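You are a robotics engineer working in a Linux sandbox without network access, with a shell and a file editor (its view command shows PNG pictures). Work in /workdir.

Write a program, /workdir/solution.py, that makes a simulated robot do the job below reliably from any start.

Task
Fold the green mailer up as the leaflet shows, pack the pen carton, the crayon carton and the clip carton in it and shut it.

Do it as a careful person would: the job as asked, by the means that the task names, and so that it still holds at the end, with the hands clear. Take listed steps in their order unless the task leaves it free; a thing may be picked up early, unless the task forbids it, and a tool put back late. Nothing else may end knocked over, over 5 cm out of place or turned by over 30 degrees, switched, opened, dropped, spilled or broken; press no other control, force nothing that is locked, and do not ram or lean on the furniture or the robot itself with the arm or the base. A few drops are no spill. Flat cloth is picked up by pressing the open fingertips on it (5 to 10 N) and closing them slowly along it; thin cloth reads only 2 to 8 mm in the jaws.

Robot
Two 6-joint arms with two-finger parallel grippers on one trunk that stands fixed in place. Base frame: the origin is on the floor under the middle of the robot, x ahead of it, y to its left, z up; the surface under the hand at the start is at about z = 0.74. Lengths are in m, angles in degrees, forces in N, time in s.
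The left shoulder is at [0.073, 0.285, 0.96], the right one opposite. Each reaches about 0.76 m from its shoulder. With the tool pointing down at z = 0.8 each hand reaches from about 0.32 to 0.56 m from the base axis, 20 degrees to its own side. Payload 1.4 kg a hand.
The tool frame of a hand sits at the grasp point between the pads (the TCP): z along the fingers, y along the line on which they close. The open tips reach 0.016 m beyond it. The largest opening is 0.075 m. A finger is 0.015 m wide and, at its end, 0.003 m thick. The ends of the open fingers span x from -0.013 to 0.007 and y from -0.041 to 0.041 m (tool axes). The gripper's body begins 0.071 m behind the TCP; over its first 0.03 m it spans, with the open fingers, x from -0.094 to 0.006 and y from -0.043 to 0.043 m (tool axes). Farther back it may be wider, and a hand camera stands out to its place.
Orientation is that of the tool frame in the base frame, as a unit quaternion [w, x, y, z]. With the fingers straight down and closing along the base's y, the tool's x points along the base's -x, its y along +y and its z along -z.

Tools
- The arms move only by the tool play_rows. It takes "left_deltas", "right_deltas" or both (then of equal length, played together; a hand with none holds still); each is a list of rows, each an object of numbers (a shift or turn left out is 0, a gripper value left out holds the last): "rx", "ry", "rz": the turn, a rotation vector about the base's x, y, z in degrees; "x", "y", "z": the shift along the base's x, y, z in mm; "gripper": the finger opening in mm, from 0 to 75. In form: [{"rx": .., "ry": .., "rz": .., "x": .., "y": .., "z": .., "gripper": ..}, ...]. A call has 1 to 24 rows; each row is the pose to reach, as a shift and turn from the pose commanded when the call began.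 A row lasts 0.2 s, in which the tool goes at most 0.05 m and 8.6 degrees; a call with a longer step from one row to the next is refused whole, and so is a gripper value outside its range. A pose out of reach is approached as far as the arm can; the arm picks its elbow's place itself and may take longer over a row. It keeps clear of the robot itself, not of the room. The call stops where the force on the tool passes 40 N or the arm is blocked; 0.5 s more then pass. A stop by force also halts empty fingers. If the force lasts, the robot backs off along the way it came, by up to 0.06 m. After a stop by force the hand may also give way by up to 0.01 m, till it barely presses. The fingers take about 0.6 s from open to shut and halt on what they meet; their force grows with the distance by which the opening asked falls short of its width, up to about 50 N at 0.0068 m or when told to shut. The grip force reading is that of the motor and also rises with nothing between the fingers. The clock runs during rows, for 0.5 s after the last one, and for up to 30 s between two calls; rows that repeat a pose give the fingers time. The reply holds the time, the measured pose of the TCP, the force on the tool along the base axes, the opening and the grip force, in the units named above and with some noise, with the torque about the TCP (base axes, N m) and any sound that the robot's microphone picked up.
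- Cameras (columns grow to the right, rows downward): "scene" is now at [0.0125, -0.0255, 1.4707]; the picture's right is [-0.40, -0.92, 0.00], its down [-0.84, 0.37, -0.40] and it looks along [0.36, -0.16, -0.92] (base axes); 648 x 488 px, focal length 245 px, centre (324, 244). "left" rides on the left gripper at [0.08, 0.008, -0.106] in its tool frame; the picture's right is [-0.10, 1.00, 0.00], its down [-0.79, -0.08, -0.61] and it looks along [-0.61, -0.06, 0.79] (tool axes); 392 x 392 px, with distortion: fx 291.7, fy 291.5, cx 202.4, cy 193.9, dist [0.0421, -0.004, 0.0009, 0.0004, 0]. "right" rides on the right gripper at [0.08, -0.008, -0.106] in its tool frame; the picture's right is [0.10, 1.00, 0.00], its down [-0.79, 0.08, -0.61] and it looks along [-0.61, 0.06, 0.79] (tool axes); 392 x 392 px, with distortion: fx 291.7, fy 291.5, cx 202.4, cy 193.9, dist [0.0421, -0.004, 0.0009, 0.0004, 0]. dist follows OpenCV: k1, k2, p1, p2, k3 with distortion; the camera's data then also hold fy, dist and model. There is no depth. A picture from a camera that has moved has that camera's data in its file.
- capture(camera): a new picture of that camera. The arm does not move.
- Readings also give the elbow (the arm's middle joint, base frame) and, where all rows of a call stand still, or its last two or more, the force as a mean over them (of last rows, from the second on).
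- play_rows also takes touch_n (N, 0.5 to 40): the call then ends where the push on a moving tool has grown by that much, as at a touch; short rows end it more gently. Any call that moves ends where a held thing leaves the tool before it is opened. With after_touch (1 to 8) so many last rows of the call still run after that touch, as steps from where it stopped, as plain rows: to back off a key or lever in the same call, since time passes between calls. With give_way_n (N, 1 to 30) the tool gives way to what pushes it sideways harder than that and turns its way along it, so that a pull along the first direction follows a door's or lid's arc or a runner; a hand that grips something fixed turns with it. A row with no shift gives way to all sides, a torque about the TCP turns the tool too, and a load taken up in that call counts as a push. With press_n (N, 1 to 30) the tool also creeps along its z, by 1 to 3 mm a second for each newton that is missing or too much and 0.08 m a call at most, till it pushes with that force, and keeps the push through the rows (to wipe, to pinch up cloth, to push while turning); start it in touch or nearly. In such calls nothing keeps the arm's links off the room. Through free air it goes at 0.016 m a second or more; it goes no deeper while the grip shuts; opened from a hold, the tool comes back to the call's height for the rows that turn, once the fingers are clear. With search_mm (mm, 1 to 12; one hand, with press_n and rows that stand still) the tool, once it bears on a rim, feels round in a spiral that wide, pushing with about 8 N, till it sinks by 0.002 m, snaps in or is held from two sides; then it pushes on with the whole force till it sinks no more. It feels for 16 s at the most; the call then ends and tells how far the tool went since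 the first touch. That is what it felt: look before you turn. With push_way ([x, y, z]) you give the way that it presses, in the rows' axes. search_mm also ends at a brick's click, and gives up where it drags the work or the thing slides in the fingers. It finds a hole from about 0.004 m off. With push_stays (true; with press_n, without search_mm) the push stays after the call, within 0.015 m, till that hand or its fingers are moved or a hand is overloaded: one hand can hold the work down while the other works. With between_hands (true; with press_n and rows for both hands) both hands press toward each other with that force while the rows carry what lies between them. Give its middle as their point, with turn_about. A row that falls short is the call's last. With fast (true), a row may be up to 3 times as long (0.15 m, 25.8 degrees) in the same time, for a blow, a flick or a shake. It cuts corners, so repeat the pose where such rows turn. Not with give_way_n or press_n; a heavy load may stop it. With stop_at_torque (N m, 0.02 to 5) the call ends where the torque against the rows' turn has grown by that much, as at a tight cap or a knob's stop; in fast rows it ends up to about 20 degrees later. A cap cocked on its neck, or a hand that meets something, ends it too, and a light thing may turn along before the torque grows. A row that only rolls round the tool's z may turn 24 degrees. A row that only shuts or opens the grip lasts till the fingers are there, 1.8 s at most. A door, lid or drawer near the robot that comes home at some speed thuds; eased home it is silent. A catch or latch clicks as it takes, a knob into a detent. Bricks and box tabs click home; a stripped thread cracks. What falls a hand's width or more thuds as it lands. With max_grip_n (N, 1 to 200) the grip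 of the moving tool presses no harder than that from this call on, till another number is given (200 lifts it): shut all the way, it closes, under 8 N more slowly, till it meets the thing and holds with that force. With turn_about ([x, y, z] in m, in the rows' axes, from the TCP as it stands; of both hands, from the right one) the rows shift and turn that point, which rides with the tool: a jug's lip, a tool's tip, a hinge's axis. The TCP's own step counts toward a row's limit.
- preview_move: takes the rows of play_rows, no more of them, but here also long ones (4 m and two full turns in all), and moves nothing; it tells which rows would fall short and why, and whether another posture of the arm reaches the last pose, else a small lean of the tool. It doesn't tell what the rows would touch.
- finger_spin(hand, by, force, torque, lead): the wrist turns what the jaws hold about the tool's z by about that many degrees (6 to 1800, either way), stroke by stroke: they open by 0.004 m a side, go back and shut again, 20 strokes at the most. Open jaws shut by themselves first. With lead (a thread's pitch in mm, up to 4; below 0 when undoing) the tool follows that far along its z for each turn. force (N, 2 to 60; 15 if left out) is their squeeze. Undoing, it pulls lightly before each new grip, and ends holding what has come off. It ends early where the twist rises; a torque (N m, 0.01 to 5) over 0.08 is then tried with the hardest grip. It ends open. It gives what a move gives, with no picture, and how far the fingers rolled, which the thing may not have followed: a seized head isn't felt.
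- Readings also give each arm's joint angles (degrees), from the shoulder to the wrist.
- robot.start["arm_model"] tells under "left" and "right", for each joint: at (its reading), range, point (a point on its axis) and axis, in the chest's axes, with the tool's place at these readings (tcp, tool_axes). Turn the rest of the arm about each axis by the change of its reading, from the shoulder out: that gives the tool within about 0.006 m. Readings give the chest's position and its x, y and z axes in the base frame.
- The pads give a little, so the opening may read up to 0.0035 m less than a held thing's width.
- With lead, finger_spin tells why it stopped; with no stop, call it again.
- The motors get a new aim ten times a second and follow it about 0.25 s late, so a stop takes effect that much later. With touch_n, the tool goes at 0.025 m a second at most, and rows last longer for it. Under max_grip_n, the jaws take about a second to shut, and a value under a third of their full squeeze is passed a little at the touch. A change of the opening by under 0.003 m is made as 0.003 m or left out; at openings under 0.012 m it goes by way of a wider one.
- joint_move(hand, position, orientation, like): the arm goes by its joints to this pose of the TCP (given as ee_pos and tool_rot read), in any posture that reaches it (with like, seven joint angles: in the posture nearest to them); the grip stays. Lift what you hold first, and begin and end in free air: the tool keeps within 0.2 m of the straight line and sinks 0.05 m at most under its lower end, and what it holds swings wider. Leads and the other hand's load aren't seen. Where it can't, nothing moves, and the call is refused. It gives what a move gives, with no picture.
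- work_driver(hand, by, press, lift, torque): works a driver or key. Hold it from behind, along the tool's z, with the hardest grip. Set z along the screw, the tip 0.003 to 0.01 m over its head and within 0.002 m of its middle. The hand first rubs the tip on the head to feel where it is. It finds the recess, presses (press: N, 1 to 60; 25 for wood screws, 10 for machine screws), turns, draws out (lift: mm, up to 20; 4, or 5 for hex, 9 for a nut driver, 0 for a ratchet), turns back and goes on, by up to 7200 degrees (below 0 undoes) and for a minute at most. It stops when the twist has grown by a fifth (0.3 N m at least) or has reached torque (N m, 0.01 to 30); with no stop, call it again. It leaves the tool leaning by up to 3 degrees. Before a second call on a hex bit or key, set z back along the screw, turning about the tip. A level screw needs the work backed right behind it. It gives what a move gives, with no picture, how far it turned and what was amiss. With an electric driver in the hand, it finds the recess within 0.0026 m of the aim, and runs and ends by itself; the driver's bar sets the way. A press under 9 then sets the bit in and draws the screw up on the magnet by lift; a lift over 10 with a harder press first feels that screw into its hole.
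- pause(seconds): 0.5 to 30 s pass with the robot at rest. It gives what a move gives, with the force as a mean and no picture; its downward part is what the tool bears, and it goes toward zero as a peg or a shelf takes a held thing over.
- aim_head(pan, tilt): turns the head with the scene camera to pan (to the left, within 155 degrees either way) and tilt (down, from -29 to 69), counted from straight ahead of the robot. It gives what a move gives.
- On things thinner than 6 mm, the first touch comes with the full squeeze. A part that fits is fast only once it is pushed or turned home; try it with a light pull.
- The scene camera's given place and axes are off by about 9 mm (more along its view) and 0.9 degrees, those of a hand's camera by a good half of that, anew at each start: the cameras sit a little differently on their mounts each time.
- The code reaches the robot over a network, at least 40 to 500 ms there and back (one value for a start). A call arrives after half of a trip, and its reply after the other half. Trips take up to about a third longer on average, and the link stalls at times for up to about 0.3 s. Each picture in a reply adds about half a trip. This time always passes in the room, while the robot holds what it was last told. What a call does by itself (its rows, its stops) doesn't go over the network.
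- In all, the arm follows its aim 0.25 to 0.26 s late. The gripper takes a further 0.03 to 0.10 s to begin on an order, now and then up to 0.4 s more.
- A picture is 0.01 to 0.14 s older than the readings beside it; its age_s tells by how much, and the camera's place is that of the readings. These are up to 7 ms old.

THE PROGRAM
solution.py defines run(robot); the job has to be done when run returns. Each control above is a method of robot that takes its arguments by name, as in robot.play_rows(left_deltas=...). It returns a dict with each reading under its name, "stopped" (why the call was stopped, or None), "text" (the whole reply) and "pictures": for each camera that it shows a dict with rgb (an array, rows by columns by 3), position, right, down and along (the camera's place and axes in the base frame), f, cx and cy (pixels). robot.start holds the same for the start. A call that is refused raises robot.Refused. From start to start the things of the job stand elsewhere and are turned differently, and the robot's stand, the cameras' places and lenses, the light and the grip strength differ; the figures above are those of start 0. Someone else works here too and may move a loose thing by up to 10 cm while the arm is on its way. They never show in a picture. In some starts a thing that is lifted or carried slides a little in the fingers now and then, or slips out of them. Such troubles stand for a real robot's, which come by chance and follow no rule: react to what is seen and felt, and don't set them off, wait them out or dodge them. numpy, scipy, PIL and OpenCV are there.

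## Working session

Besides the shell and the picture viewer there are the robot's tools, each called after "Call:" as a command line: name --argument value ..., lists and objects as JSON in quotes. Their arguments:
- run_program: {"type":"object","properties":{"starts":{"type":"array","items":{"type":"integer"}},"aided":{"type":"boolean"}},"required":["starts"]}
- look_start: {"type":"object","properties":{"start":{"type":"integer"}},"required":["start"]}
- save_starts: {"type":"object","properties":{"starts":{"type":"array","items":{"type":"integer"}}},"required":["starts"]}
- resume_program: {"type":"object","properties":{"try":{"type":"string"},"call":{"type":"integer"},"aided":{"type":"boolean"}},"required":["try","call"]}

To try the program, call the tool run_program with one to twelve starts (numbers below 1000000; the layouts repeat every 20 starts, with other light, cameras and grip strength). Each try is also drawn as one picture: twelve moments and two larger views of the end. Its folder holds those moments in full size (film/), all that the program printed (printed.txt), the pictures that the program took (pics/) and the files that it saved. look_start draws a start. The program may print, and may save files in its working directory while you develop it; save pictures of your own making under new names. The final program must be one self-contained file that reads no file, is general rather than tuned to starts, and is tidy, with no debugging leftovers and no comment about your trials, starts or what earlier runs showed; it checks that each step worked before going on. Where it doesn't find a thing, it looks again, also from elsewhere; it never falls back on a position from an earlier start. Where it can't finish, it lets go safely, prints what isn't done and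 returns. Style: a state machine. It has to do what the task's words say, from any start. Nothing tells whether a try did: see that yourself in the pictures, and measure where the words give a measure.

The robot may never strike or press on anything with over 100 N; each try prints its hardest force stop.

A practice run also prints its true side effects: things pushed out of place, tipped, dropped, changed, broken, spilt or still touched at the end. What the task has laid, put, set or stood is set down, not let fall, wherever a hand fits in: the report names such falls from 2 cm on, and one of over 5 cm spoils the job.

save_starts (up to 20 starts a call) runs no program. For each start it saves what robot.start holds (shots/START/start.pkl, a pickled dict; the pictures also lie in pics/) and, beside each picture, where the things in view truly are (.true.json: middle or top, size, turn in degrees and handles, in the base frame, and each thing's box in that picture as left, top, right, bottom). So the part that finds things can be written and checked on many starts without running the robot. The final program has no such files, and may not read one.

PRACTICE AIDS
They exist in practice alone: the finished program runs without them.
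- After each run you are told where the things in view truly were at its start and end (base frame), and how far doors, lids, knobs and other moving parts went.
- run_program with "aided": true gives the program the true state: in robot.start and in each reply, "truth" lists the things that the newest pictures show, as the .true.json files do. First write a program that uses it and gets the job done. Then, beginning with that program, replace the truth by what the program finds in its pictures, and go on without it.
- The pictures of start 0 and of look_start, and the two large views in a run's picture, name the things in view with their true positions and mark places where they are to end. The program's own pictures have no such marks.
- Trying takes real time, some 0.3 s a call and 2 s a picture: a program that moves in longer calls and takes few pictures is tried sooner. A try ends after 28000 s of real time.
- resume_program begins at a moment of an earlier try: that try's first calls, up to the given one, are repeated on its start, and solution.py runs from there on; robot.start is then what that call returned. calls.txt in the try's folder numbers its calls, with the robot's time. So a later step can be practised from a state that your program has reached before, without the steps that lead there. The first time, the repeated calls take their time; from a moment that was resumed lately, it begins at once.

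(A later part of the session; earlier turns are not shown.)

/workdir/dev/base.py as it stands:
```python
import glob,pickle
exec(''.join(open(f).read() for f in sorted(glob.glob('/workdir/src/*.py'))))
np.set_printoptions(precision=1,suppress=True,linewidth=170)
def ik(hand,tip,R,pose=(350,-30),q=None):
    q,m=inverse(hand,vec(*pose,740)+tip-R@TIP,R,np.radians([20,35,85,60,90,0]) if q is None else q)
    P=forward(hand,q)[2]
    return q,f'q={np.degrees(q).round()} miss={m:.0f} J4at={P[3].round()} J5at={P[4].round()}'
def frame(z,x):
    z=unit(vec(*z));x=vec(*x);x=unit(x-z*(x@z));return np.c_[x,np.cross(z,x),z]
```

Call:
resume_program --try "079_start8" --call 275 --aided true

```text
start 8: the program ran to its end; ended at 392 s after 15 calls; force stops 0; side effects: pen mailer back is still touched; pen mailer left back ear is still touched; pen mailer right side is still touched; pen mailer right inner is still touched; pen mailer right roll is still touched; picture: runs/080_start8/film.png
truly, at the start (base frame, m): green mailer middle [0.373, -0.047, 0.741], turned -86.0 degrees; pen carton middle [0.566, 0.187, 0.748], turned -64.0 degrees; green mailer inside top [0.377, -0.047, 0.743], turned -86.0 degrees; crayon carton middle [0.404, 0.281, 0.748], turned -97.0 degrees; clip carton middle [0.422, -0.38, 0.749], turned -116.0 degrees; green mailer right front ear middle [0.291, -0.179, 0.741], turned to -0.0 degrees (shut 90.0, open 0.0); green mailer front wall middle [0.28, -0.054, 0.741], turned to 0.0 degrees (shut 90.0, open 0.0); green mailer right outer wall middle [0.383, -0.187, 0.741], turned to -0.0 degrees (shut 90.0, open 0.0); green mailer right wall top middle [0.386, -0.226, 0.741], turned to 0.0 degrees (shut 90.0,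 open 0.0); green mailer right inner wall middle [0.389, -0.265, 0.741], turned to 0.0 degrees (shut 90.0, open 0.0); green mailer right back ear middle [0.473, -0.165, 0.741], turned to 0.0 degrees (shut 90.0, open 0.0); green mailer back wall middle [0.466, -0.04, 0.741], turned to -0.0 degrees (shut 90.0, open 0.0); green mailer left front ear middle [0.272, 0.071, 0.741], turned to -0.0 degrees (shut 90.0, open 0.0); green mailer left outer wall middle [0.363, 0.093, 0.741], turned to -0.0 degrees (shut 90.0, open 0.0); green mailer right lid wing middle [0.565, -0.152, 0.741], turned to 0.0 degrees (shut 90.0, open 0.0); green mailer left back ear middle [0.455, 0.085, 0.741], turned to 0.0 degrees (shut 90.0, open 0.0)
truly, at the end (base frame, m): green mailer middle [0.403, -0.056, 0.741], turned -91.0 degrees; pen carton middle [0.574, 0.1, 0.748], turned -52.0 degrees; green mailer inside top [0.407, -0.056, 0.743], turned -91.0 degrees; crayon carton middle [0.403, 0.281, 0.748], turned -96.0 degrees; clip carton middle [0.422, -0.38, 0.749], turned -116.0 degrees; green mailer right outer wall middle [0.402, -0.159, 0.778], turned to 90.3 degrees (shut 90.0, open 0.0); green mailer right inner wall middle [0.402, -0.152, 0.781], turned to 111.2 degrees (shut 90.0, open 0.0); green mailer right front ear middle [0.371, -0.155, 0.777], turned to 89.8 degrees (shut 90.0, open 0.0); green mailer left back ear middle [0.457, 0.019, 0.777], turned to 172.0 degrees (shut 90.0, open 0.0); green mailer right wall top middle [0.402, -0.155, 0.816], turned to 68.8 degrees (shut 90.0, open 0.0); green mailer left lid wing middle [0.475, 0.063, 0.867], turned to 1.4 degrees (shut 90.0, open 0.0); green mailer left front ear middle [0.372, 0.042, 0.777], turned to 96.5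 degrees (shut 90.0, open 0.0); green mailer left outer wall middle [0.404, 0.084, 0.742], turned to 0.3 degrees (shut 90.0, open 0.0); green mailer back wall middle [0.46, -0.056, 0.778], turned to 89.6 degrees (shut 90.0, open 0.0); green mailer right lid wing middle [0.466, -0.174, 0.869], turned to 16.0 degrees (shut 90.0, open 0.0); green mailer left wall top middle [0.405, 0.124, 0.742], turned to 0.3 degrees (shut 90.0, open 0.0)
truly, parts that move: green mailer right front ear turns from 90 (shut) to 0 (open) degrees: -0 at the start, -0 to 103.3 on the way, 89.8 at the end; green mailer front wall turns from 90 (shut) to 0 (open) degrees: 0 at the start, 0 to 89.4 on the way, 89.4 at the end; green mailer right outer wall turns from 90 (shut) to 0 (open) degrees: -0 at the start, -0 to 90.6 on the way, 90.3 at the end; green mailer right wall top turns from 90 (shut) to 0 (open) degrees: 0 at the start, 0 to 99 on the way, 68.8 at the end; green mailer right inner wall turns from 90 (shut) to 0 (open) degrees: 0 at the start, 0 to 111.2 on the way, 111.2 at the end; green mailer right back ear turns from 90 (shut) to 0 (open) degrees: 0 at the start, 0 to 103.5 on the way, 89.8 at the end; green mailer back wall turns from 90 (shut) to 0 (open) degrees: -0 at the start, -0 to 89.6 on the way, 89.6 at the end; green mailer left front ear turns from 90 (shut) to 0 (open) degrees: -0 at the start, -0 to 96.5 on the way, 96.5 at the end
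loose bw=89 lbe=172 lfe=96 rfe=90 riw=110 rlw=16 row=90 rwt=69 @403,-56,-1 | r [  12.5 -100.4   25. ] F [ 0.3 -0.3  0.5] g14
20 0 bw=89 lbe=172 lfe=96 rfe=90 riw=110 rlw=16 row=90 rwt=69 @403,-56,-1 | r [  12.5 -100.4   19.9] F [ 1.2 -0.1 -0.7] g14
16 2 bw=90 lbe=172 lfe=96 rfe=90 riw=110 rlw=16 row=90 rwt=69 @403,-56,-1 | r [  12.8 -100.6   19.9] F [ 3.7  0.4 -7.2] g14
14 5 bw=90 lbe=172 lfe=96 rfe=90 riw=110 rlw=16 row=90 rwt=69 @403,-56,-1 | r [  12.3 -100.6   19.3] F [  5.1   0.6 -12.2] g14
12 10 bw=90 lbe=172 lfe=96 rfe=90 riw=110 rlw=16 row=90 rwt=69 @403,-56,-1 | r [  12.1 -100.8   18.8] F [  6.1   0.7 -15.6] g14
10 15 bw=90 lbe=172 lfe=96 rfe=90 riw=110 rlw=16 row=90 rwt=69 @403,-56,-1 | r [  12.5 -100.4   18.9] F [  6.9   0.8 -17.2] g14
shut bw=90 lbe=172 lfe=96 rfe=90 riw=111 rlw=16 row=90 rwt=69 @403,-56,-1 | r [ 12.9 -99.6  19.4] F [  3.1   0.3 -10.9] g8
```

```bash
cd /workdir && cat src/e_steps.py src/f_walls.py src/b_model.py
```

```text
# ------------------------------------------------------------------- the job

CORNER_TILT = {'front': (90, 0, 52), 'back': (-84, 0, 55)}


def mirrored(hand, u, out, z):
    """A point `out` mm from the middle line toward this hand's side."""
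    return vec(u, SIDE[hand] * out, z)


def lean(hand, yaw, ahead, inward):
    """Tool axes as given for the right hand, mirrored for the left one."""
    return aim(-SIDE[hand] * yaw, ahead, -SIDE[hand] * inward)


def pointing(way, camera_side):
    """Tool axes with the fingers along `way` and the camera toward `camera_side`."""
    z = unit(vec(*way))
    x = unit(vec(*camera_side) - z * (z @ camera_side))
    return np.c_[x, np.cross(z, x), z]


def blend(x, *knots):
    """Linear interpolation between knots (x, value, ...)."""
    knots = np.array(knots, float)
    return vec(*(np.interp(x, knots[:, 0], column) for column in knots.T[1:]))


def rest_angle(bent):
    """Where a crease springs back to after it was bent this far."""
    return np.sign(bent) * 0.575 * max(abs(bent) - 12, 0)


def on_wall(hinge, angle, radius, v):
    """A point on a wall that turns about the line u = hinge, and the way it moves there.

    The angle counts from the +u direction upward.
    """
    a = np.radians(angle)
    return vec(hinge + radius * np.cos(a), v, BOARD / 2 + radius * np.sin(a)), vec(-np.sin(a), 0, np.cos(a))


class Job:
    def __init__(self, robot):
        self.robot = robot
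        self.sight = Sight(robot.start)
        self.hands = Hands(robot, self.sight)

    def picture(self, camera):
        picture = self.robot.capture(camera=camera)['pictures'][camera]
        return self.sight.view(camera, picture, self.hands.joints())

    def look(self, cameras=('scene',), expect=None, spread=8):
        self.sight.loosen(self.sight.pose.copy())
        self.sight.expect(expect or {}, spread)
        return self.sight.fit([self.picture(c) for c in cameras])

    @staticmethod
    def aside(hand):
        return Goal(mirrored(hand, -40, 260, 170), lean(hand, 70, 0, 30), 75)

    def park(self):
        self.hands.swing(**{h: self.aside(h) for h in HANDS})

    def survey(self):
        self.sight.loosen((330, -40, 0))
        self.hands.reply = self.robot.aim_head(pan=0, tilt=62)
        self.hands.swing(**{h: Goal(mirrored(h, -40, 330, 200), lean(h, 70, 0, 20), 75) for h in HANDS})
        view = self.picture('scene')
        score, pose = self.sight.search(view, np.radians(np.arange(-32, 33, 4)))
        self.sight.loosen(pose)
        self.sight.fit([view])

    def calibrate(self):
        stations = [((-20, 190, 150), (0, 0, 15)), ((130, 130, 70), (0, 25, 10)), ((10, 230, 60), (0, 0, 10)),
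                    ((0, 130, 120), (0, 10, 50)), ((30, 150, 90), (-70, 0, 45)), ((-60, 130, 60), (90, 10, 10)),
                    ((0, 150, 70), (80, 10, 30))]
        shots = []
        for place, tilt in stations:
            self.hands.swing(**{h: Goal(mirrored(h, *place), lean(h, *tilt), 75) for h in HANDS})
            shots.append([self.picture(h) for h in HANDS])
        for k, hand in enumerate(HANDS):
            self.sight.fit_fingertips(hand, [views[k] for views in shots], self.hands.opening(hand))
        self.sight.fit(shots[0], (30, 25, 20, 14, 10, 7, 5, 4, 3))
        for views in shots[1:]:
            self.sight.fit(views)

    def hold(self, hand, u, out, tilt, force=20, brace=(0, 0)):
        axes, spot = lean(hand, *tilt), mirrored(hand, u, out, BOARD)
        self.hands.swing(**{hand: Goal(spot + 120 * UP, axes, 0)})
        self.hands.move(**{hand: Goal(spot + 8 * UP, axes, 0)})
        self.hands.move(**{hand: [Goal(spot, axes, 0), Goal(spot, axes, 0, force=-8 * UP)]}, speed=25)
        self.hands.press(hand, vec(*brace, -force))

    def unhold(self, hand, *way):
        """Let go of the mailer, leaving straight up or by way of these points."""
        self.hands.ease(hand)
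        if way:
            axes = self.hands.tool(hand)[1]
            self.hands.move(**{hand: [Goal(point, axes, 0) for point in way]})
        else:
            self.lift(hand, height=120)
        self.hands.resync(hand)

    def lift(self, *hands, height=110):
        paths = {}
        for hand in hands:
            p, R = self.hands.tool(hand, planned=True)
            tip, grip = p + R @ TIP, self.hands.arms[hand].grip
            paths[hand] = [Goal(tip, R, grip), Goal(tip + 8 * UP, R, grip), Goal((*tip[:2], height), R, grip)]
        self.hands.move(**paths)

    def drag(self, pose, press=4.0, friction=0.45):
        origin, axes = self.hands.frame()
        shift, yaw = axes.T @ (vec(*pose[:2], TABLE_Z) - origin), pose[2] - self.sight.pose[2]
        spots = {hand: mirrored(hand, -10, 95, BOARD) for hand in HANDS}
        tilt = {hand: lean(hand, 80, 5, 15) for hand in HANDS}
        self.hands.swing(**{h: Goal(spots[h] + 100 * UP, tilt[h], 0) for h in HANDS})
        self.hands.move(**{h: Goal(spots[h] + 8 * UP, tilt[h], 0) for h in HANDS})
        self.hands.move(**{h: [Goal(spots[h], tilt[h], 0), Goal(spots[h], tilt[h], 0, force=-press * UP)]
                           for h in HANDS}, speed=25)
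        ends = {h: spin(UP * yaw) @ (self.hands.tip(h) * (1, 1, 0) + BOARD * UP) + shift for h in HANDS}
        for _ in range(3):
            misses = {h: (ends[h] - self.hands.tip(h)) * (1, 1, 0) for h in HANDS}
            if max(np.linalg.norm(miss) for miss in misses.values()) < 8:
                break
            self.hands.move(**{h: Goal(ends[h], spin(UP * yaw) @ tilt[h], 0,
                                       force=press * (friction * miss / max(np.linalg.norm(miss), 8) - UP))
                               for h, miss in misses.items()}, speed=80)
            friction += 0.1
        self.lift(*HANDS)
        self.sight.loosen(pose)

    def carry(self, hand, grasp, pose):
        """Slide the mailer to this pose with the hand that has it in this grasp."""
        self.sight.loosen(pose)
        self.hands.move(**{hand: grasp}, speed=60, rate=15)

    def sweep(self, hand, goal_at, start, end, step=18, most=6.0):
        """Push a flap from angle to angle, following it and pushing harder where it stalls.

        goal_at(angle, extra) is the finger's goal with `extra` newtons more than usual.
        """
        angles = np.arange(start - 30, end + 20, 1.0)
        tips = np.array([goal_at(a, 0).tip for a in angles])
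        angle, extra = start, 0.0
        for _ in range(int((end - start) / step) + 7):
            aimed = min(angle + step, end + 2)
            goal = goal_at(aimed, extra)
            self.hands.move(**{hand: goal}, speed=80)
            angle = angles[np.linalg.norm(tips - self.hands.tip(hand, goal.finger), axis=1).argmin()]
            self.note(f'  a{angle:.0f}/{aimed:.0f}+{extra:.1f}', hand, goal.finger, ('scene',))
            if angle > end - 3:
                break
            extra = np.clip(extra + 0.15 * (aimed - angle - 2), -2, most)
        return angle

    def peel(self, hand, edge, inward, length, axes, grip, top=45, push=6.5, lift=2.5):
        """Lift a flat flap by the friction of a finger that is pushed against its edge."""
        edge, d = vec(*edge, 0), vec(*inward, 0)
        finger = -int(np.sign(axes[:, 1] @ d))

        def go(*steps, **how):
            self.hands.move(**{hand: [Goal(tip, axes, grip, finger, force) for tip, force in steps]}, **how)
            return self.hands.tip(hand, finger)
        free, start = np.zeros(3), edge - 7 * d
        go((start - 3 * d + 40 * UP, free), (start + 8 * UP, free))
        edge[2] = go((start, free), (start, -2 * UP), speed=25)[2]
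        self.note('landed', hand, finger)
        go(*[(edge + 2 * d, 0.4 * push * d - 2 * UP)] * 2)
        self.note('slid', hand, finger)
        edge = go(*[(edge + 2 * d, push * d - 2.5 * UP)] * 2)
        self.note('engaged', hand, finger)
        path = []
        for t in np.radians(np.arange(7.5, top + 1, 7.5)):
            out, up = -d * np.cos(t) + UP * np.sin(t), d * np.sin(t) + UP * np.cos(t)
            path.append((edge + length * d + length * out, -push * out + lift * up))
        tip = go(*path)
        self.note('peeled', hand, finger)
        return tip, finger


    # -- front and back wall

    def free_wing(self):
        """Peel the right lid wing up a little, so that a finger can get under it."""
        self.hold('left', 188, 40, (80, 25, 20), 18, (0, -2.5))
        axes = lean('right', 0, 10, 10)
        self.hands.swing(right=Goal((190, -165, 80), axes, 60, -1))
        self.look(('scene', 'right'))
        tip, finger = self.peel('right', (194, -154.5), (0, 1), 62, axes, 60)
        self.hands.move(right=[Goal(p, axes, 60, finger) for p in (tip, (194, -162, tip[2]))], speed=80)
        self.look(('scene', 'right'), {'right lid wing': 14})

    @staticmethod
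    def fork(hinge, angle, force=0.0, v=-101, grip=20):
        """The right hand's lower finger under the lid, which is raised about this hinge."""
        p, n = on_wall(hinge, angle, 172 - hinge, v)
        way = blend(angle, (0, 0.15, 0.82, -0.55), (45, 0, 0.87, -0.5))
        return Goal(p + 2 * n, pointing(way, np.cross(n, way)), grip, -1, force * n)

    def scoop(self):
        axes = self.fork(0, 0).axes
        self.hands.swing(right=Goal((178, -190, 60), axes, 36, -1))
        self.hands.move(right=Goal((178, -176, 12), axes, 36, -1))
        self.hands.move(right=Goal((178, -168, 4), axes, 36, -1), speed=25)
        self.hands.move(right=Goal((172, -103, 6), axes, 20, -1), speed=60)
        self.note('under', 'right', -1)

    def crease_front(self):
        """With the front wall held down, lift all the rest, so that the wall stays raised."""
        self.hold('left', -95, 20, (72, 0, 25), 16)
        self.look()
        self.hands.move(right=[self.fork(-56.5, a, 1.5) for a in (10, 25, 45, 66)])
        self.note('up', 'right', -1, ('scene',))
        self.hands.move(right=[self.fork(-56.5, a) for a in (45, 25, 12)])
        self.unhold('left')
        self.look(('scene',), {'front wall': 22})

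    def lift_back(self):
        self.hold('left', -25, -55, (85, 20, 22), 19)
        self.look()
        self.hands.move(right=[self.fork(56.5, a, 2 + a / 100) for a in (30, 50, 70, 90, 104)], speed=80)
        self.note('up', 'right', -1, ('scene',))
        self.hands.move(right=[self.fork(56.5, 80), self.fork(56.5, 50, grip=40), self.fork(56.5, 50, v=-190, grip=40)])
        self.look(('scene', 'right'), {'back wall': 50})

    @staticmethod
    def behind_back(angle, force=0.0, v=-58, radius=68, ahead=0.0):
        p, n = on_wall(56.5, angle, radius, v)
        way = blend(angle, (40, 0.03, 0.9, -0.4), (90, -0.25, 0.8, -0.52), (130, -0.33, 0.67, -0.67)) + (ahead, 0, 0)
        return Goal(p - 7 * n, pointing(way, np.cross(UP, way)), 0, 0, force * (n + 0.2 * vec(n[2], 0, -n[0])))

    def bend_back(self):
        start, push = self.sight.angles['back wall'], self.behind_back

        def pushing(angle, extra=0.0):
            return push(angle, extra + blend(angle, (start, 0), (108, 2.5), (120, 6), (135, 8), (160, 9))[0])
        self.hands.swing(right=push(start, 0, -205, 85, 0.17))
        self.hands.move(right=[push(start - 14, 0, -170, 72, 0.15), push(start - 14)], speed=80)
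        self.hands.move(right=[pushing(a) for a in (70, 90, 108)])
        self.sweep('right', pushing, 108, 138, step=11)
        self.hands.move(right=[push(125), push(100), push(72), push(60, 0, -180, 80, 0.2)])
        self.unhold('left')
        self.park()
        self.look(('scene', 'left', 'right'), {'back wall': 68, 'lid': -12})

    def flatten_front(self):
        """Push the front wall up by its edge and over onto the floor, so that it stays upright."""
        self.hold('left', 22, 4, (80, 1, 34), 19, (-2, 0))
        self.look()
        start = self.sight.angles['front wall']
        depth = min(73 * np.sin(np.radians(start)) - 4, 16)

        def push(angle, extra=None, back=0, up=0):
            p, n = on_wall(-56.5, 180 - angle, 73, -66)
            n, out = -n, unit(p - vec(-56.5, -66, BOARD / 2))
            axes = lean('right', 90, *blend(angle, (20, 18, 18), (45, 25, 22), (100, 28, 25), (140, 18, 22)))
            way = axes[:, 2] if axes[:, 2] @ n < 0 else -out
            normal, inward, deep = blend(angle, (start, 0, 2.5, depth), (start + 15, 2.5, 3.5, depth),
                                         (50, 3.6, 2.5, depth), (70, 4, 0, 16), (100, 4.5, -0.5, 16),
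                                         (135, 7, -1.2, 16), (150, 10, -1.5, 16))
            force = 0 * n if extra is None else (normal + extra) * n - inward * out
            return Goal(p - 1.5 * n + deep * way - vec(back, 0, -up), axes, blend(angle, (45, 50), (90, 34))[0], 1, force)
        self.hands.swing(right=push(start, back=10, up=50))
        self.hands.move(right=push(start, back=10), speed=60)
        self.hands.move(right=[push(start), push(start, 0)], speed=50)
        self.note('engaged', 'right', 1)
        self.hands.move(right=[push(a, 0) for a in np.linspace(start, 80, 8)[1:]])
        self.note('up', 'right', 1, ('scene',))
        self.look(expect={'front wall': 72})
        self.hands.move(right=[push(a, 0) for a in (95, 110, 125)], speed=80)
        self.look(expect={'front wall': 118})
        self.hands.move(right=[push(a, 0) for a in (135, 146)], speed=80)
        self.note('over', 'right', 1, ('scene',))
        self.ckpt('over')
        self.hands.press('right', vec(6, 0, -19))
        self.note('flat', 'right', 1, ('scene',))
        self.hands.ease('right')
        self.note('eased', 'right', 1, ('scene',))
        self.hands.move(right=[push(120, -4), push(100, -4), push(88)], speed=80)
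        self.hands.move(right=push(75, back=10), speed=25)
        self.hands.move(right=push(75, back=15, up=70))
        self.hands.resync('right')
# ---------------------------------------------------------------- the mailer

BOARD = 3.0


def cut_pattern():
    """Panel name -> (parent, point on its hinge, hinge axis, outline when flat)."""
    notch = [(-129.3 + 10 * np.sin(a), 10 * np.cos(a)) for a in np.linspace(0, np.pi, 5)]
    corner = [(285, 87), (295, 84.3), (302.3, 77), (305, 67)]
    panels = {
        'base': (None, None, None, [(-56.5, -103.4), (56.5, -103.4), (56.5, 103.4), (-56.5, 103.4)]),
        'front wall': ('base', (-56.5, 0), (0, 1),
                       [(-56.5, -100), (-56.5, 100), (-129.3, 100)] + notch + [(-129.3, -100)]),
        'back wall': ('base', (56.5, 0), (0, -1), [(56.5, -100), (129.5, -100), (129.5, 100), (56.5, 100)]),
        'lid': ('back wall', (129.5, 0), (0, -1), [(129.5, -92), (239.3, -92), (239.3, 92), (129.5, 92)]),
        'tuck flap': ('lid', (239.3, 0), (0, -1),
                      [(239.3, -87)] + [(u, -v) for u, v in corner] + corner[::-1] + [(239.3, 87)]),
    }
    ear = [(59.5, 100), (126.7, 100), (126.7, 126.5), (111.3, 150.8), (62.5, 150.8), (59.5, 147)]
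    flaps = {
        'front ear': ('front wall', 100, [(-u, v) for u, v in ear]),
        'back ear': ('back wall', 100, ear),
        'outer wall': ('base', 103.4, [(-57.3, 103.4), (57.3, 103.4), (57.3, 176.4), (-57.3, 176.4)]),
        'wall top': ('{} outer wall', 176.4, [(-53, 176.4), (53, 176.4), (53, 183.1), (-53, 183.1)]),
        'inner wall': ('{} wall top', 183.1, [(-53, 183.1), (53, 183.1), (49.7, 252), (-49.7, 252)]),
        'lid wing': ('lid', 92, [(132, 92), (233, 92), (210, 154.5), (178.5, 154.5), (158, 138), (143, 120), (135, 104)]),
    }
    for side, s in SIDE.items():
        for name, (parent, hinge, outline) in flaps.items():
            panels[f'{side} {name}'] = (parent.format(side), (0, s * hinge), (s, 0),
                                        [(u, s * v) for u, v in outline])
    return panels


PANELS = cut_pattern()
NAMES = list(PANELS)
HINGES = NAMES[1:]


def fold_frames(angles):
    """Panel name -> (R, t) from flat coordinates to the mailer's frame."""
    frames = {'base': (np.eye(3), np.zeros(3))}
    for name in HINGES:
        parent, point, axis, _ = PANELS[name]
        R, c = turn(*vec(*axis, 0) * angles.get(name, 0)), vec(*point, BOARD / 2)
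        Rp, tp = frames[parent]
        frames[name] = (Rp @ R, Rp @ (c - R @ c) + tp)
    return frames


def ride(panel, angles, point, axes):
    """Where a pose fixed to a flat panel is at these hinge angles."""
    R, t = fold_frames(angles)[panel]
    return R @ vec(*point) + t, R @ axes


def panel_map():
    """Index of the panel at each half millimetre of the flat blank, or -1."""
    image = np.full((1400, 1400), -1, np.int16)
    for i, name in enumerate(NAMES):
        cv2.fillPoly(image, [np.int32((np.array(PANELS[name][3]) * 2 + 700) * 16)], i, shift=4)
    return image


PANEL_MAP = panel_map()


def panel_at(points):
    cell = np.clip(np.round(points[..., :2] * 2 + 700), 0, 1399).astype(int)
    return PANEL_MAP[cell[..., 1], cell[..., 0]]


def outline_samples():
    """Points along all panel edges: panel index, place, outward direction."""
    rows = []
    for i, name in enumerate(NAMES):
        corners = np.array(PANELS[name][3], float)
        for a, b in zip(corners, np.roll(corners, -1, 0)):
            length = np.linalg.norm(b - a)
            along = (b - a) / length
            out = vec(along[1], -along[0])
            if panel_at((a + b) / 2 + out) == i:
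                out = -out
            for s in np.arange(4, length - 3, 4) if length > 11 else []:
                p = a + along * s
                if not (abs(p[1]) > 250 and 16 < abs(p[0]) < 44):      # the tabs
                    rows.append([i, *p, BOARD / 2, *out, 0])
    rows = np.array(rows)
    return rows[:, 0].astype(int), rows[:, 1:4], rows[:, 4:7]


def carriers():
    """For each panel, which hinges move it."""
    table = np.zeros((len(NAMES), len(HINGES)))
    for i, name in enumerate(NAMES):
        while name != 'base':
            table[i, HINGES.index(name)] = 1
            name = PANELS[name][0]
    return table


EDGE_PANEL, EDGE_POINT, EDGE_OUT = outline_samples()
CARRIERS = carriers()


class Shape:
    """The mailer at one pose (x, y, yaw in rad) and set of hinge angles."""

    def __init__(self, pose, angles):
        self.origin, self.axes = vec(pose[0], pose[1], TABLE_Z), spin(UP * pose[2])
        frames = fold_frames(angles)
        self.R = np.array([self.axes @ frames[n][0] for n in NAMES])
        self.t = np.array([self.axes @ frames[n][1] + self.origin for n in NAMES])

    def edges(self):
        """Edge points, their outward directions and their panels' normals."""
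        R = self.R[EDGE_PANEL]
        return (np.einsum('nij,nj->ni', R, EDGE_POINT) + self.t[EDGE_PANEL],
                np.einsum('nij,nj->ni', R, EDGE_OUT), R[:, :, 2])

    def twists(self):
        """Twists of the three pose values and of the hinges (per degree)."""
        axes = np.array([R @ vec(*PANELS[n][2], 0) for n, R in zip(HINGES, self.R[1:])])
        points = np.array([R @ vec(*PANELS[n][1], BOARD / 2) + t
                           for n, R, t in zip(HINGES, self.R[1:], self.t[1:])])
        pose = np.vstack([twist_along(np.eye(3)[:2]), twist_about(UP[None], self.origin[None])])
        return pose, np.radians(twist_about(axes, points))

    def hit(self, eye, rays):
        """Index of the first panel that each ray meets (or -1), and how far along."""
        first, reach = np.full(len(rays), -1), np.full(len(rays), np.inf)
        for i, (R, t) in enumerate(zip(self.R, self.t)):
            o, d = R.T @ (eye - t), rays @ R
            for face in (0, BOARD):
                k = (face - o[2]) / np.where(np.abs(d[:, 2]) < 1e-9, 1e-9, d[:, 2])
                met = (k > 0) & (k < reach) & (panel_at(o + k[:, None] * d) == i)
                first[met], reach[met] = i, k[met]
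        return first, reach
```

View /workdir/runs/080_start8/film.png

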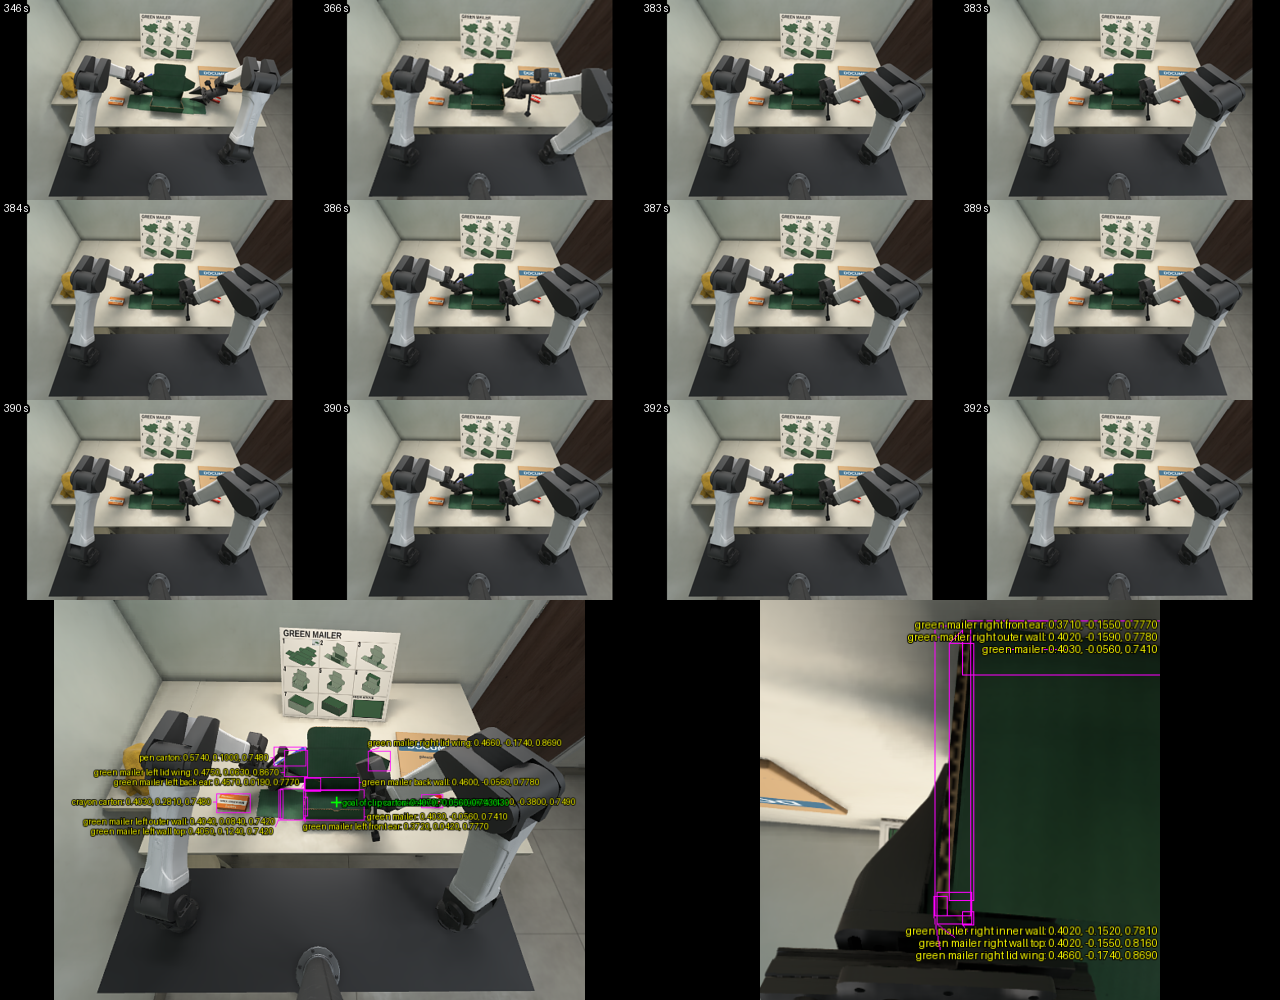

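```bash
cd /workdir && cat dev/show.py dev/chk.py; ls runs/080_start8 runs/080_start8/pics runs/080_start8/film; cat runs/068*/printed.txt | tail -30
```

```text
import sys,glob,json
from PIL import Image,ImageDraw
# show.py [run] [first] [last] : contact sheet of a run's pictures, scene cropped about the mailer
runs=sorted(glob.glob('runs/*'),key=lambda s:int(s.split('/')[1].split('_')[0]))
a=sys.argv[1:]
run=runs[-1] if not a or a[0]=='-' else glob.glob(f'runs/{a[0]}_*')[0]
fs=[f for f in sorted(glob.glob(run+'/pics/*.png')) if '/000_' not in f]
if len(a)>1: fs=eval('fs['+a[1]+']') if ':' in a[1] else [fs[int(i)] for i in a[1].split(',')]
import numpy as np
S=int(a[2]) if len(a)>2 else 440
cols=min(len(fs),max(1,1800//S));ims=[]
for f in fs:
    im=Image.open(f).convert('RGB')
    if im.width==im.height: im=im.rotate(180)
    else:
        c=json.load(open(f.replace('.png','.json')));X=np.array([0.37,0,0.8])-c['position'];z=X@c['along']
        u=c['cx']+c['f']*(X@c['right'])/z;v=c['cy']+c['f']*(X@c['down'])/z;r=c['f']*0.36
        im=im.crop((int(u-r),int(v-r),int(u+r),int(v+r)))
    im=im.resize((S,S),Image.LANCZOS);ImageDraw.Draw(im).text((3,3),f.split('/')[-1],fill=(255,0,0));ims.append(im)
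W=Image.new('RGB',(cols*S,((len(ims)+cols-1)//cols)*S))
for j,im in enumerate(ims): W.paste(im,((j%cols)*S,(j//cols)*S))
W.save('v/a.png');print(run,len(fs))
exec(open('/workdir/dev/base.py').read())
KO=np.load('/workdir/dev/ko.npy')
KN='tip f1 f2 corner corner rail root motor cam stalk J5m l5 J4 fore fore elbow'.split()
def frames(hand,q):
    s=-SIDE[hand];local=vec([0,0,s],[0,1,0],[0,1,0],[0,1,0],[s,0,0],[0,0,s]);R,t=np.eye(3),vec(60,-300*s,960);F=[]
    for at,axis,angle in zip(JOINT_AT,local,q-JOINT_ZERO):
        p=R@at+t;R=R@spin(axis*angle);t=p-R@at;F.append((R,p))
    F.append((R,R@TCP_AT+t));return F
def spheres(h,q):
    F=frames(h,q);return np.array([F[int(k[0])][0]@k[1:4]+F[int(k[0])][1] for k in KO])
def cloud(w):
    P=[];T=[]
    for s in (-1,1):
        for d in np.arange(0,97,4.):
            xm=max(-7-.8*d,-73)
            for x in np.linspace(xm,7,2+int((7-xm)/6)):
                for y in (max(0,.25*(d-50)),3+.28*d*(1-.5*(7-x)/(7-xm))): P.append((x,s*(w/2+y),16-d));T.append('f%+d'%s if d>14 else 'tip%+d'%s)
    for x in np.linspace(-94,6,11):
        for y in np.linspace(-43,43,9):
            for z in (-71,-100): P.append((x,y,z));T.append('body')
    for s in (-1,1):
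        for x in (-60,-30,5): P.append((x,s*(w/2+32),-108));T.append('root')
    for a in np.radians(np.arange(0,360,30)):
        for z in (-115,-135,-160): P.append((-44+33*np.cos(a),33*np.sin(a),z));T.append('motor')
    for x in (66,94):
        for y in (-22,22):
            for z in (-100,-125): P.append((x,y,z));T.append('cam')
    for x in (20,40,60): P.append((x,0,-120));T.append('cam')
    return np.array(P),np.array(T)
from scipy.ndimage import distance_transform_edt
DM=[distance_transform_edt(PANEL_MAP!=i)/2 for i in range(len(NAMES))]
AB=lambda n:''.join(w[0] for w in n.split()) if n not in('lid','base') else n
def fake(pose):
    H=Hands.__new__(Hands);S=Sight.__new__(Sight);S.x=np.zeros(60);S.x[S.POSE]=pose[0],pose[1],np.radians(pose[2]);H.sight=S;return H
def check(tag,angles,pose=(380,-30,0),near=12,**goals):
    H=fake(pose);o,A=H.frame();sp={};out=f'{tag}:';fr=fold_frames(angles)
    for h,g in goals.items():
        try: q=H.posture(h,g)
        except Trouble as e: out+=f' [{h[0]} IK {str(e)[-36:]}]';continue
        pt=TIP+vec(0,g.finger*g.grip/2,0);p,R,P,Ax=forward(h,q);J=np.cross(Ax,p+R@pt-P)
        qc=q+J@(A@g.force)/JOINT_STIFFNESS;sp[h]=[spheres(h,q),spheres(h,qc)]
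        lim=np.degrees(np.minimum(np.minimum(q,qc)-JOINT_MIN,JOINT_MAX-np.maximum(q,qc)));lim[2]=min(lim[2],np.degrees(q[2])-35)
        body=min(np.maximum(s[:,0]-163,s[:,2]-842).__sub__(KO[:,4]).min() for s in sp[h])
        C,T=cloud(g.grip);X=(p+C@R.T-o)@A;hits={}
        for i,n in enumerate(NAMES):
            L=(X-fr[n][1])@fr[n][0];c=np.clip(np.round(L[:,:2]*2+700),0,1399).astype(int)
            d=np.hypot(DM[i][c[:,1],c[:,0]],np.maximum(np.abs(L[:,2]-1.5)-1.5,0))
            if abs(fr[n][0][2,2])>.999 and fr[n][1][2]<1: continue
            for part in set(T):
                m=d[T==part].min()
                if m<near: hits[f'{part}>{AB(n)}']=m
        low={part:X[T==part,2].min() for part in('cam','body','root','motor')};lp=min(low,key=low.get)
        out+=f' [{h[0]}'+(f' J{lim.argmin()+1}lim{lim.min():.0f}' if lim.min()<12 else '')+(f' robot{body:.0f}' if body<40 else '')+(f' {lp}z{low[lp]:.0f}' if low[lp]<35 else '')+''.join(f' {k}:{v:.0f}' for k,v in sorted(hits.items()))+']'
    if len(sp)==2:
        gs=[(np.linalg.norm(a[:,None]-b,axis=-1)-KO[:,4][:,None]-KO[:,4]).min() for a in sp['left'] for b in sp['right']]
        out+=f' gap {gs[0]:.0f}/{min(gs):.0f}'
        a,b=sp['left'][np.argmin(gs)//2],sp['right'][np.argmin(gs)%2];k=(np.linalg.norm(a[:,None]-b,axis=-1)-KO[:,4][:,None]-KO[:,4]).argmin();out+=f' ({KN[k//len(KO)]}-{KN[k%len(KO)]})'
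    print(out)
runs/080_start8:
calls.txt
film
film.png
pics
printed.txt
shots.pkl
solution.py

runs/080_start8/film:
00_346s.png
01_366s.png
02_383s.png
03_383s.png
04_384s.png
05_386s.png
06_387s.png
07_389s.png
08_390s.png
09_390s.png
10_392s.png
11_392s.png

runs/080_start8/pics:
321_right.json
321_right.png
323_scene.json
323_scene.png
325_scene.json
325_scene.png
327_scene.json
327_scene.png
329_scene.json
329_scene.png
331_scene.json
331_scene.png
333_scene.json
333_scene.png
334_right.json
334_right.png
336_scene.json
336_scene.png
A fw=91 rfe=90 riw=32 row=90 rwt=46 @399,-41,0 | r [ -8.8 -63.6  87.8] F [ 0.5  2.6 -3.4] g61
  look fw=91 rfe=90 riw=32 row=90 rwt=46 @399,-41,0 | est [392.2 -29.4   1.7] 0.81 rlw~19
(95, 45, 24, 58, 2.2, 1) fw=91 rfe=90 riw=31 row=90 rwt=67 @399,-41,0 | r [ -9.4 -53.7  74. ] F [-0.2  0.4 -2.2] g58
(115, 52, 8, 57, 2, 1.2) fw=91 rfe=90 riw=30 row=90 rwt=91 @399,-41,0 | r [ -9.6 -50.4  51.7] F [-0.3 -0.1 -1.5] g58
(140, 58, 0, 48, 2, 1.2) fw=91 rfe=90 riw=47 row=89 rwt=98 @399,-41,0 | r [ -9.1 -60.7  29.2] F [ 0.5 -0.7 -3.8] g48
(160, 61, 0, 32, 1.5, 1) fw=91 rfe=90 riw=63 row=89 rwt=98 @399,-41,0 | r [ -7.4 -75.3  16.8] F [ 0.4 -0.9 -4.7] g33
  !! 183 {'heard': 'click, click', 'stopped in row 4 (right hand)': 'the held thing left the tool; the commanded pose is now the measured one'}
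a move was broken off: stopped in row 4 (right hand): the held thing left the tool; the commanded pose is now the measured one
(172, 62, 0, 18, 1, 1) fw=91 rfe=90 riw=99 row=90 rwt=80 @400,-42,0 | r [-11.5 -91.4   9.8] F [0. 0. 0.] g18
(180, 62, 0, 0, 0, 0) fw=91 rfe=90 riw=100 row=90 rwt=81 @400,-42,-1 | r [-11.9 -94.    9.5] F [0.6 0.2 0.7] g8
(180, 62, 0, 0, 0, 0) fw=91 rfe=90 riw=100 row=90 rwt=81 @400,-42,-1 | r [-12.  -93.9   9.5] F [0.6 0.2 0.8] g8
(165, 62, 0, 30, 0, 0) fw=90 rfe=90 riw=98 row=90 rwt=81 @400,-42,-1 | r [-10.1 -81.6  13. ] F [-0.1  0.2  2.3] g28
```

```bash
cd /workdir && cat runs/079*/printed.txt | cut -c1-190; echo; cat runs/069*/printed.txt | cut -c1-170 | tail -14; cat dev/w3.py
```

```text
  look bw=82 lbe=172 lfe=96 rbe=104 rfe=103 rlw=16 @389,-54,-2 | est [382.6 -41.8   0.4] 0.94 fw~88 lid~-13 tf~-4
rocked bw=80 fw=89 lbe=172 lfe=96 low=2 lid=-15 @397,-58,-1 tilt3 | r [  -9.9 -271.1   12.9] F [ 1.   1.6 -1.3] g0
under bw=82 fw=89 lbe=172 lfe=96 lid=-15 rfe=103 riw=7 row=7 rwt=7 @405,-50,-1 | r [  -0.3 -241.7   24.4] F [ 1.3  3.3 -0. ] g0
up bw=82 lbe=172 lfe=96 lid=-15 rbe=103 rfe=103 riw=6 rlw=16 row=91 rwt=7 @404,-52,-1 | r [  -3.2 -102.   108.3] F [ 1.   3.3 -2.8] g24
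  look bw=89 lbe=172 lfe=96 rbe=103 rfe=103 riw=7 rlw=16 row=91 rwt=8 @403,-53,-1 | est [396.1 -39.7   1. ] 0.78 fw~83 lid~-13 tf~-4
  look bw=89 lbe=172 lfe=96 rbe=104 rfe=103 riw=10 rlw=16 row=91 rwt=68 @403,-53,-1 | est [396.4 -40.1   1.2] 0.89 fw~82 lid~-13 tf~-4
95 bw=89 lbe=172 lfe=96 rbe=104 rfe=103 riw=10 rlw=16 row=91 rwt=90 @403,-54,-1 | r [ -8.4 -53.5  71.1] F [-0.3 -0.1 -1.5] g58
115 bw=89 fw=89 lbe=172 lfe=96 rbe=102 rfe=102 riw=23 row=91 rwt=93 @403,-54,-1 | r [ -4.4 -46.6  54.1] F [-0.2 -0.7 -2. ] g58
140 bw=89 fw=89 lbe=172 lfe=96 rbe=95 rfe=95 riw=45 row=90 rwt=99 @403,-54,-1 | r [ -4.3 -60.5  29. ] F [-0.6 -1.1 -0.3] g48
160 bw=89 fw=89 lbe=172 lfe=96 rbe=93 rfe=93 riw=62 row=90 rwt=99 @402,-56,-1 | r [ -4.2 -76.3  15.4] F [ 1.2 -0.8 -4.7] g31
172 bw=89 fw=89 lbe=172 lfe=96 rbe=91 rfe=91 riw=97 row=90 rwt=74 @403,-55,-1 | r [ -3.4 -88.9  15. ] F [ 2.2 -0.3 -6.2] g18
180 bw=89 fw=89 lbe=172 lfe=96 rbe=90 rfe=90 riw=111 row=90 rwt=69 @403,-55,-1 | r [ -4.2 -95.6  15.1] F [ 3.2  1.2 -7.5] g9
  look bw=89 fw=89 lbe=172 lfe=96 rbe=90 rfe=90 riw=111 row=90 rwt=69 @403,-55,-1 | est [396.1 -42.    1.5] 0.83 lid~-13 tf~-5 rlw~16

  look fw=80 rfe=110 riw=33 row=94 rwt=40 @399,-41,-1 | est [391.8 -29.9   1.3] 0.86 rlw~19
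140 fw=80 rfe=89 riw=75 row=88 rwt=71 @399,-41,-1 | r [ -8.  -60.4  29.9] F [ 0.1 -0.8 -3. ] g48
w80 fw=80 rfe=90 riw=114 row=90 rwt=66 @398,-40,-1 | r [ -7.4 -93.4  12.3] F [ 0.6  0.6 -4.3] g8
w82 fw=82 rfe=90 riw=114 row=90 rwt=66 @398,-40,-1 | r [ -9.5 -93.   10.5] F [ 0.4  0.3 -2.5] g8
w84 fw=84 rfe=90 riw=115 row=90 rwt=65 @398,-40,-1 | r [-10.3 -93.4  10. ] F [ 0.2  0.2 -1.6] g8
w86 fw=86 rfe=90 riw=114 row=90 rwt=66 @398,-40,-1 | r [ -9.3 -93.7   9.7] F [ 0.2  0.4 -2. ] g8
w88 fw=88 rfe=90 riw=115 row=90 rwt=64 @398,-40,-1 | r [ -9.8 -92.9  10.9] F [ 0.5  0.3 -2.9] g8
rel fw=84 rfe=89 riw=104 row=89 rwt=59 @399,-44,-1 | l [-50.   64.2  45.3] F [-0.4  1.   2.1] g30
  look fw=65 rfe=68 riw=68 row=50 rwt=38 @392,-61,0 | est [387.2 -48.5   1.9] 0.75 rlw~20
def job(j):
    H=j.hands;hand='right';finger=-SIDE[hand]
    def fw(a,F=9): return j.on_front(a,46,a,0,(0,0,-F),'left')
    def folding(total, r, tilt, grip, force, drag=0.0):
        top=np.clip(total-35,5,95)
        angles = {f'{hand} outer wall': 90, f'{hand} wall top': top, f'{hand} inner wall': total-top}
        p, R = ride(f'{hand} inner wall', angles, mirrored(hand, -8, 183+r, 0), np.eye(3))
        return Goal(p, lean(hand, 0, 15, tilt), grip, finger, force * R[:,2]+drag*SIDE[hand]*R[:,1])
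    H.move(left=fw(THETA))
    H.move(right=[folding(30, 15, 48, 25, 1.5), folding(50, 38, 48, 55, 1.5), folding(75, 40, 42, 62, 2,.5)], speed=80)
    j.note('A',hand,finger,('scene',));j.look()
    for s in ((95,45,24,58,2.2,1),(115,52,8,57,2,1.2),(140,58,0,48,2,1.2),(160,61,0,32,1.5,1),(172,62,0,18,1,1),(180,62,0,0,0,0),(180,62,0,0,0,0),(165,62,0,30,0,0)):
        try: H.move(right=folding(*s),speed=60)
        except Trouble as e: print(e)
        j.note(str(s),hand,finger,('scene',))
    j.picture('right')
THETA=91
```

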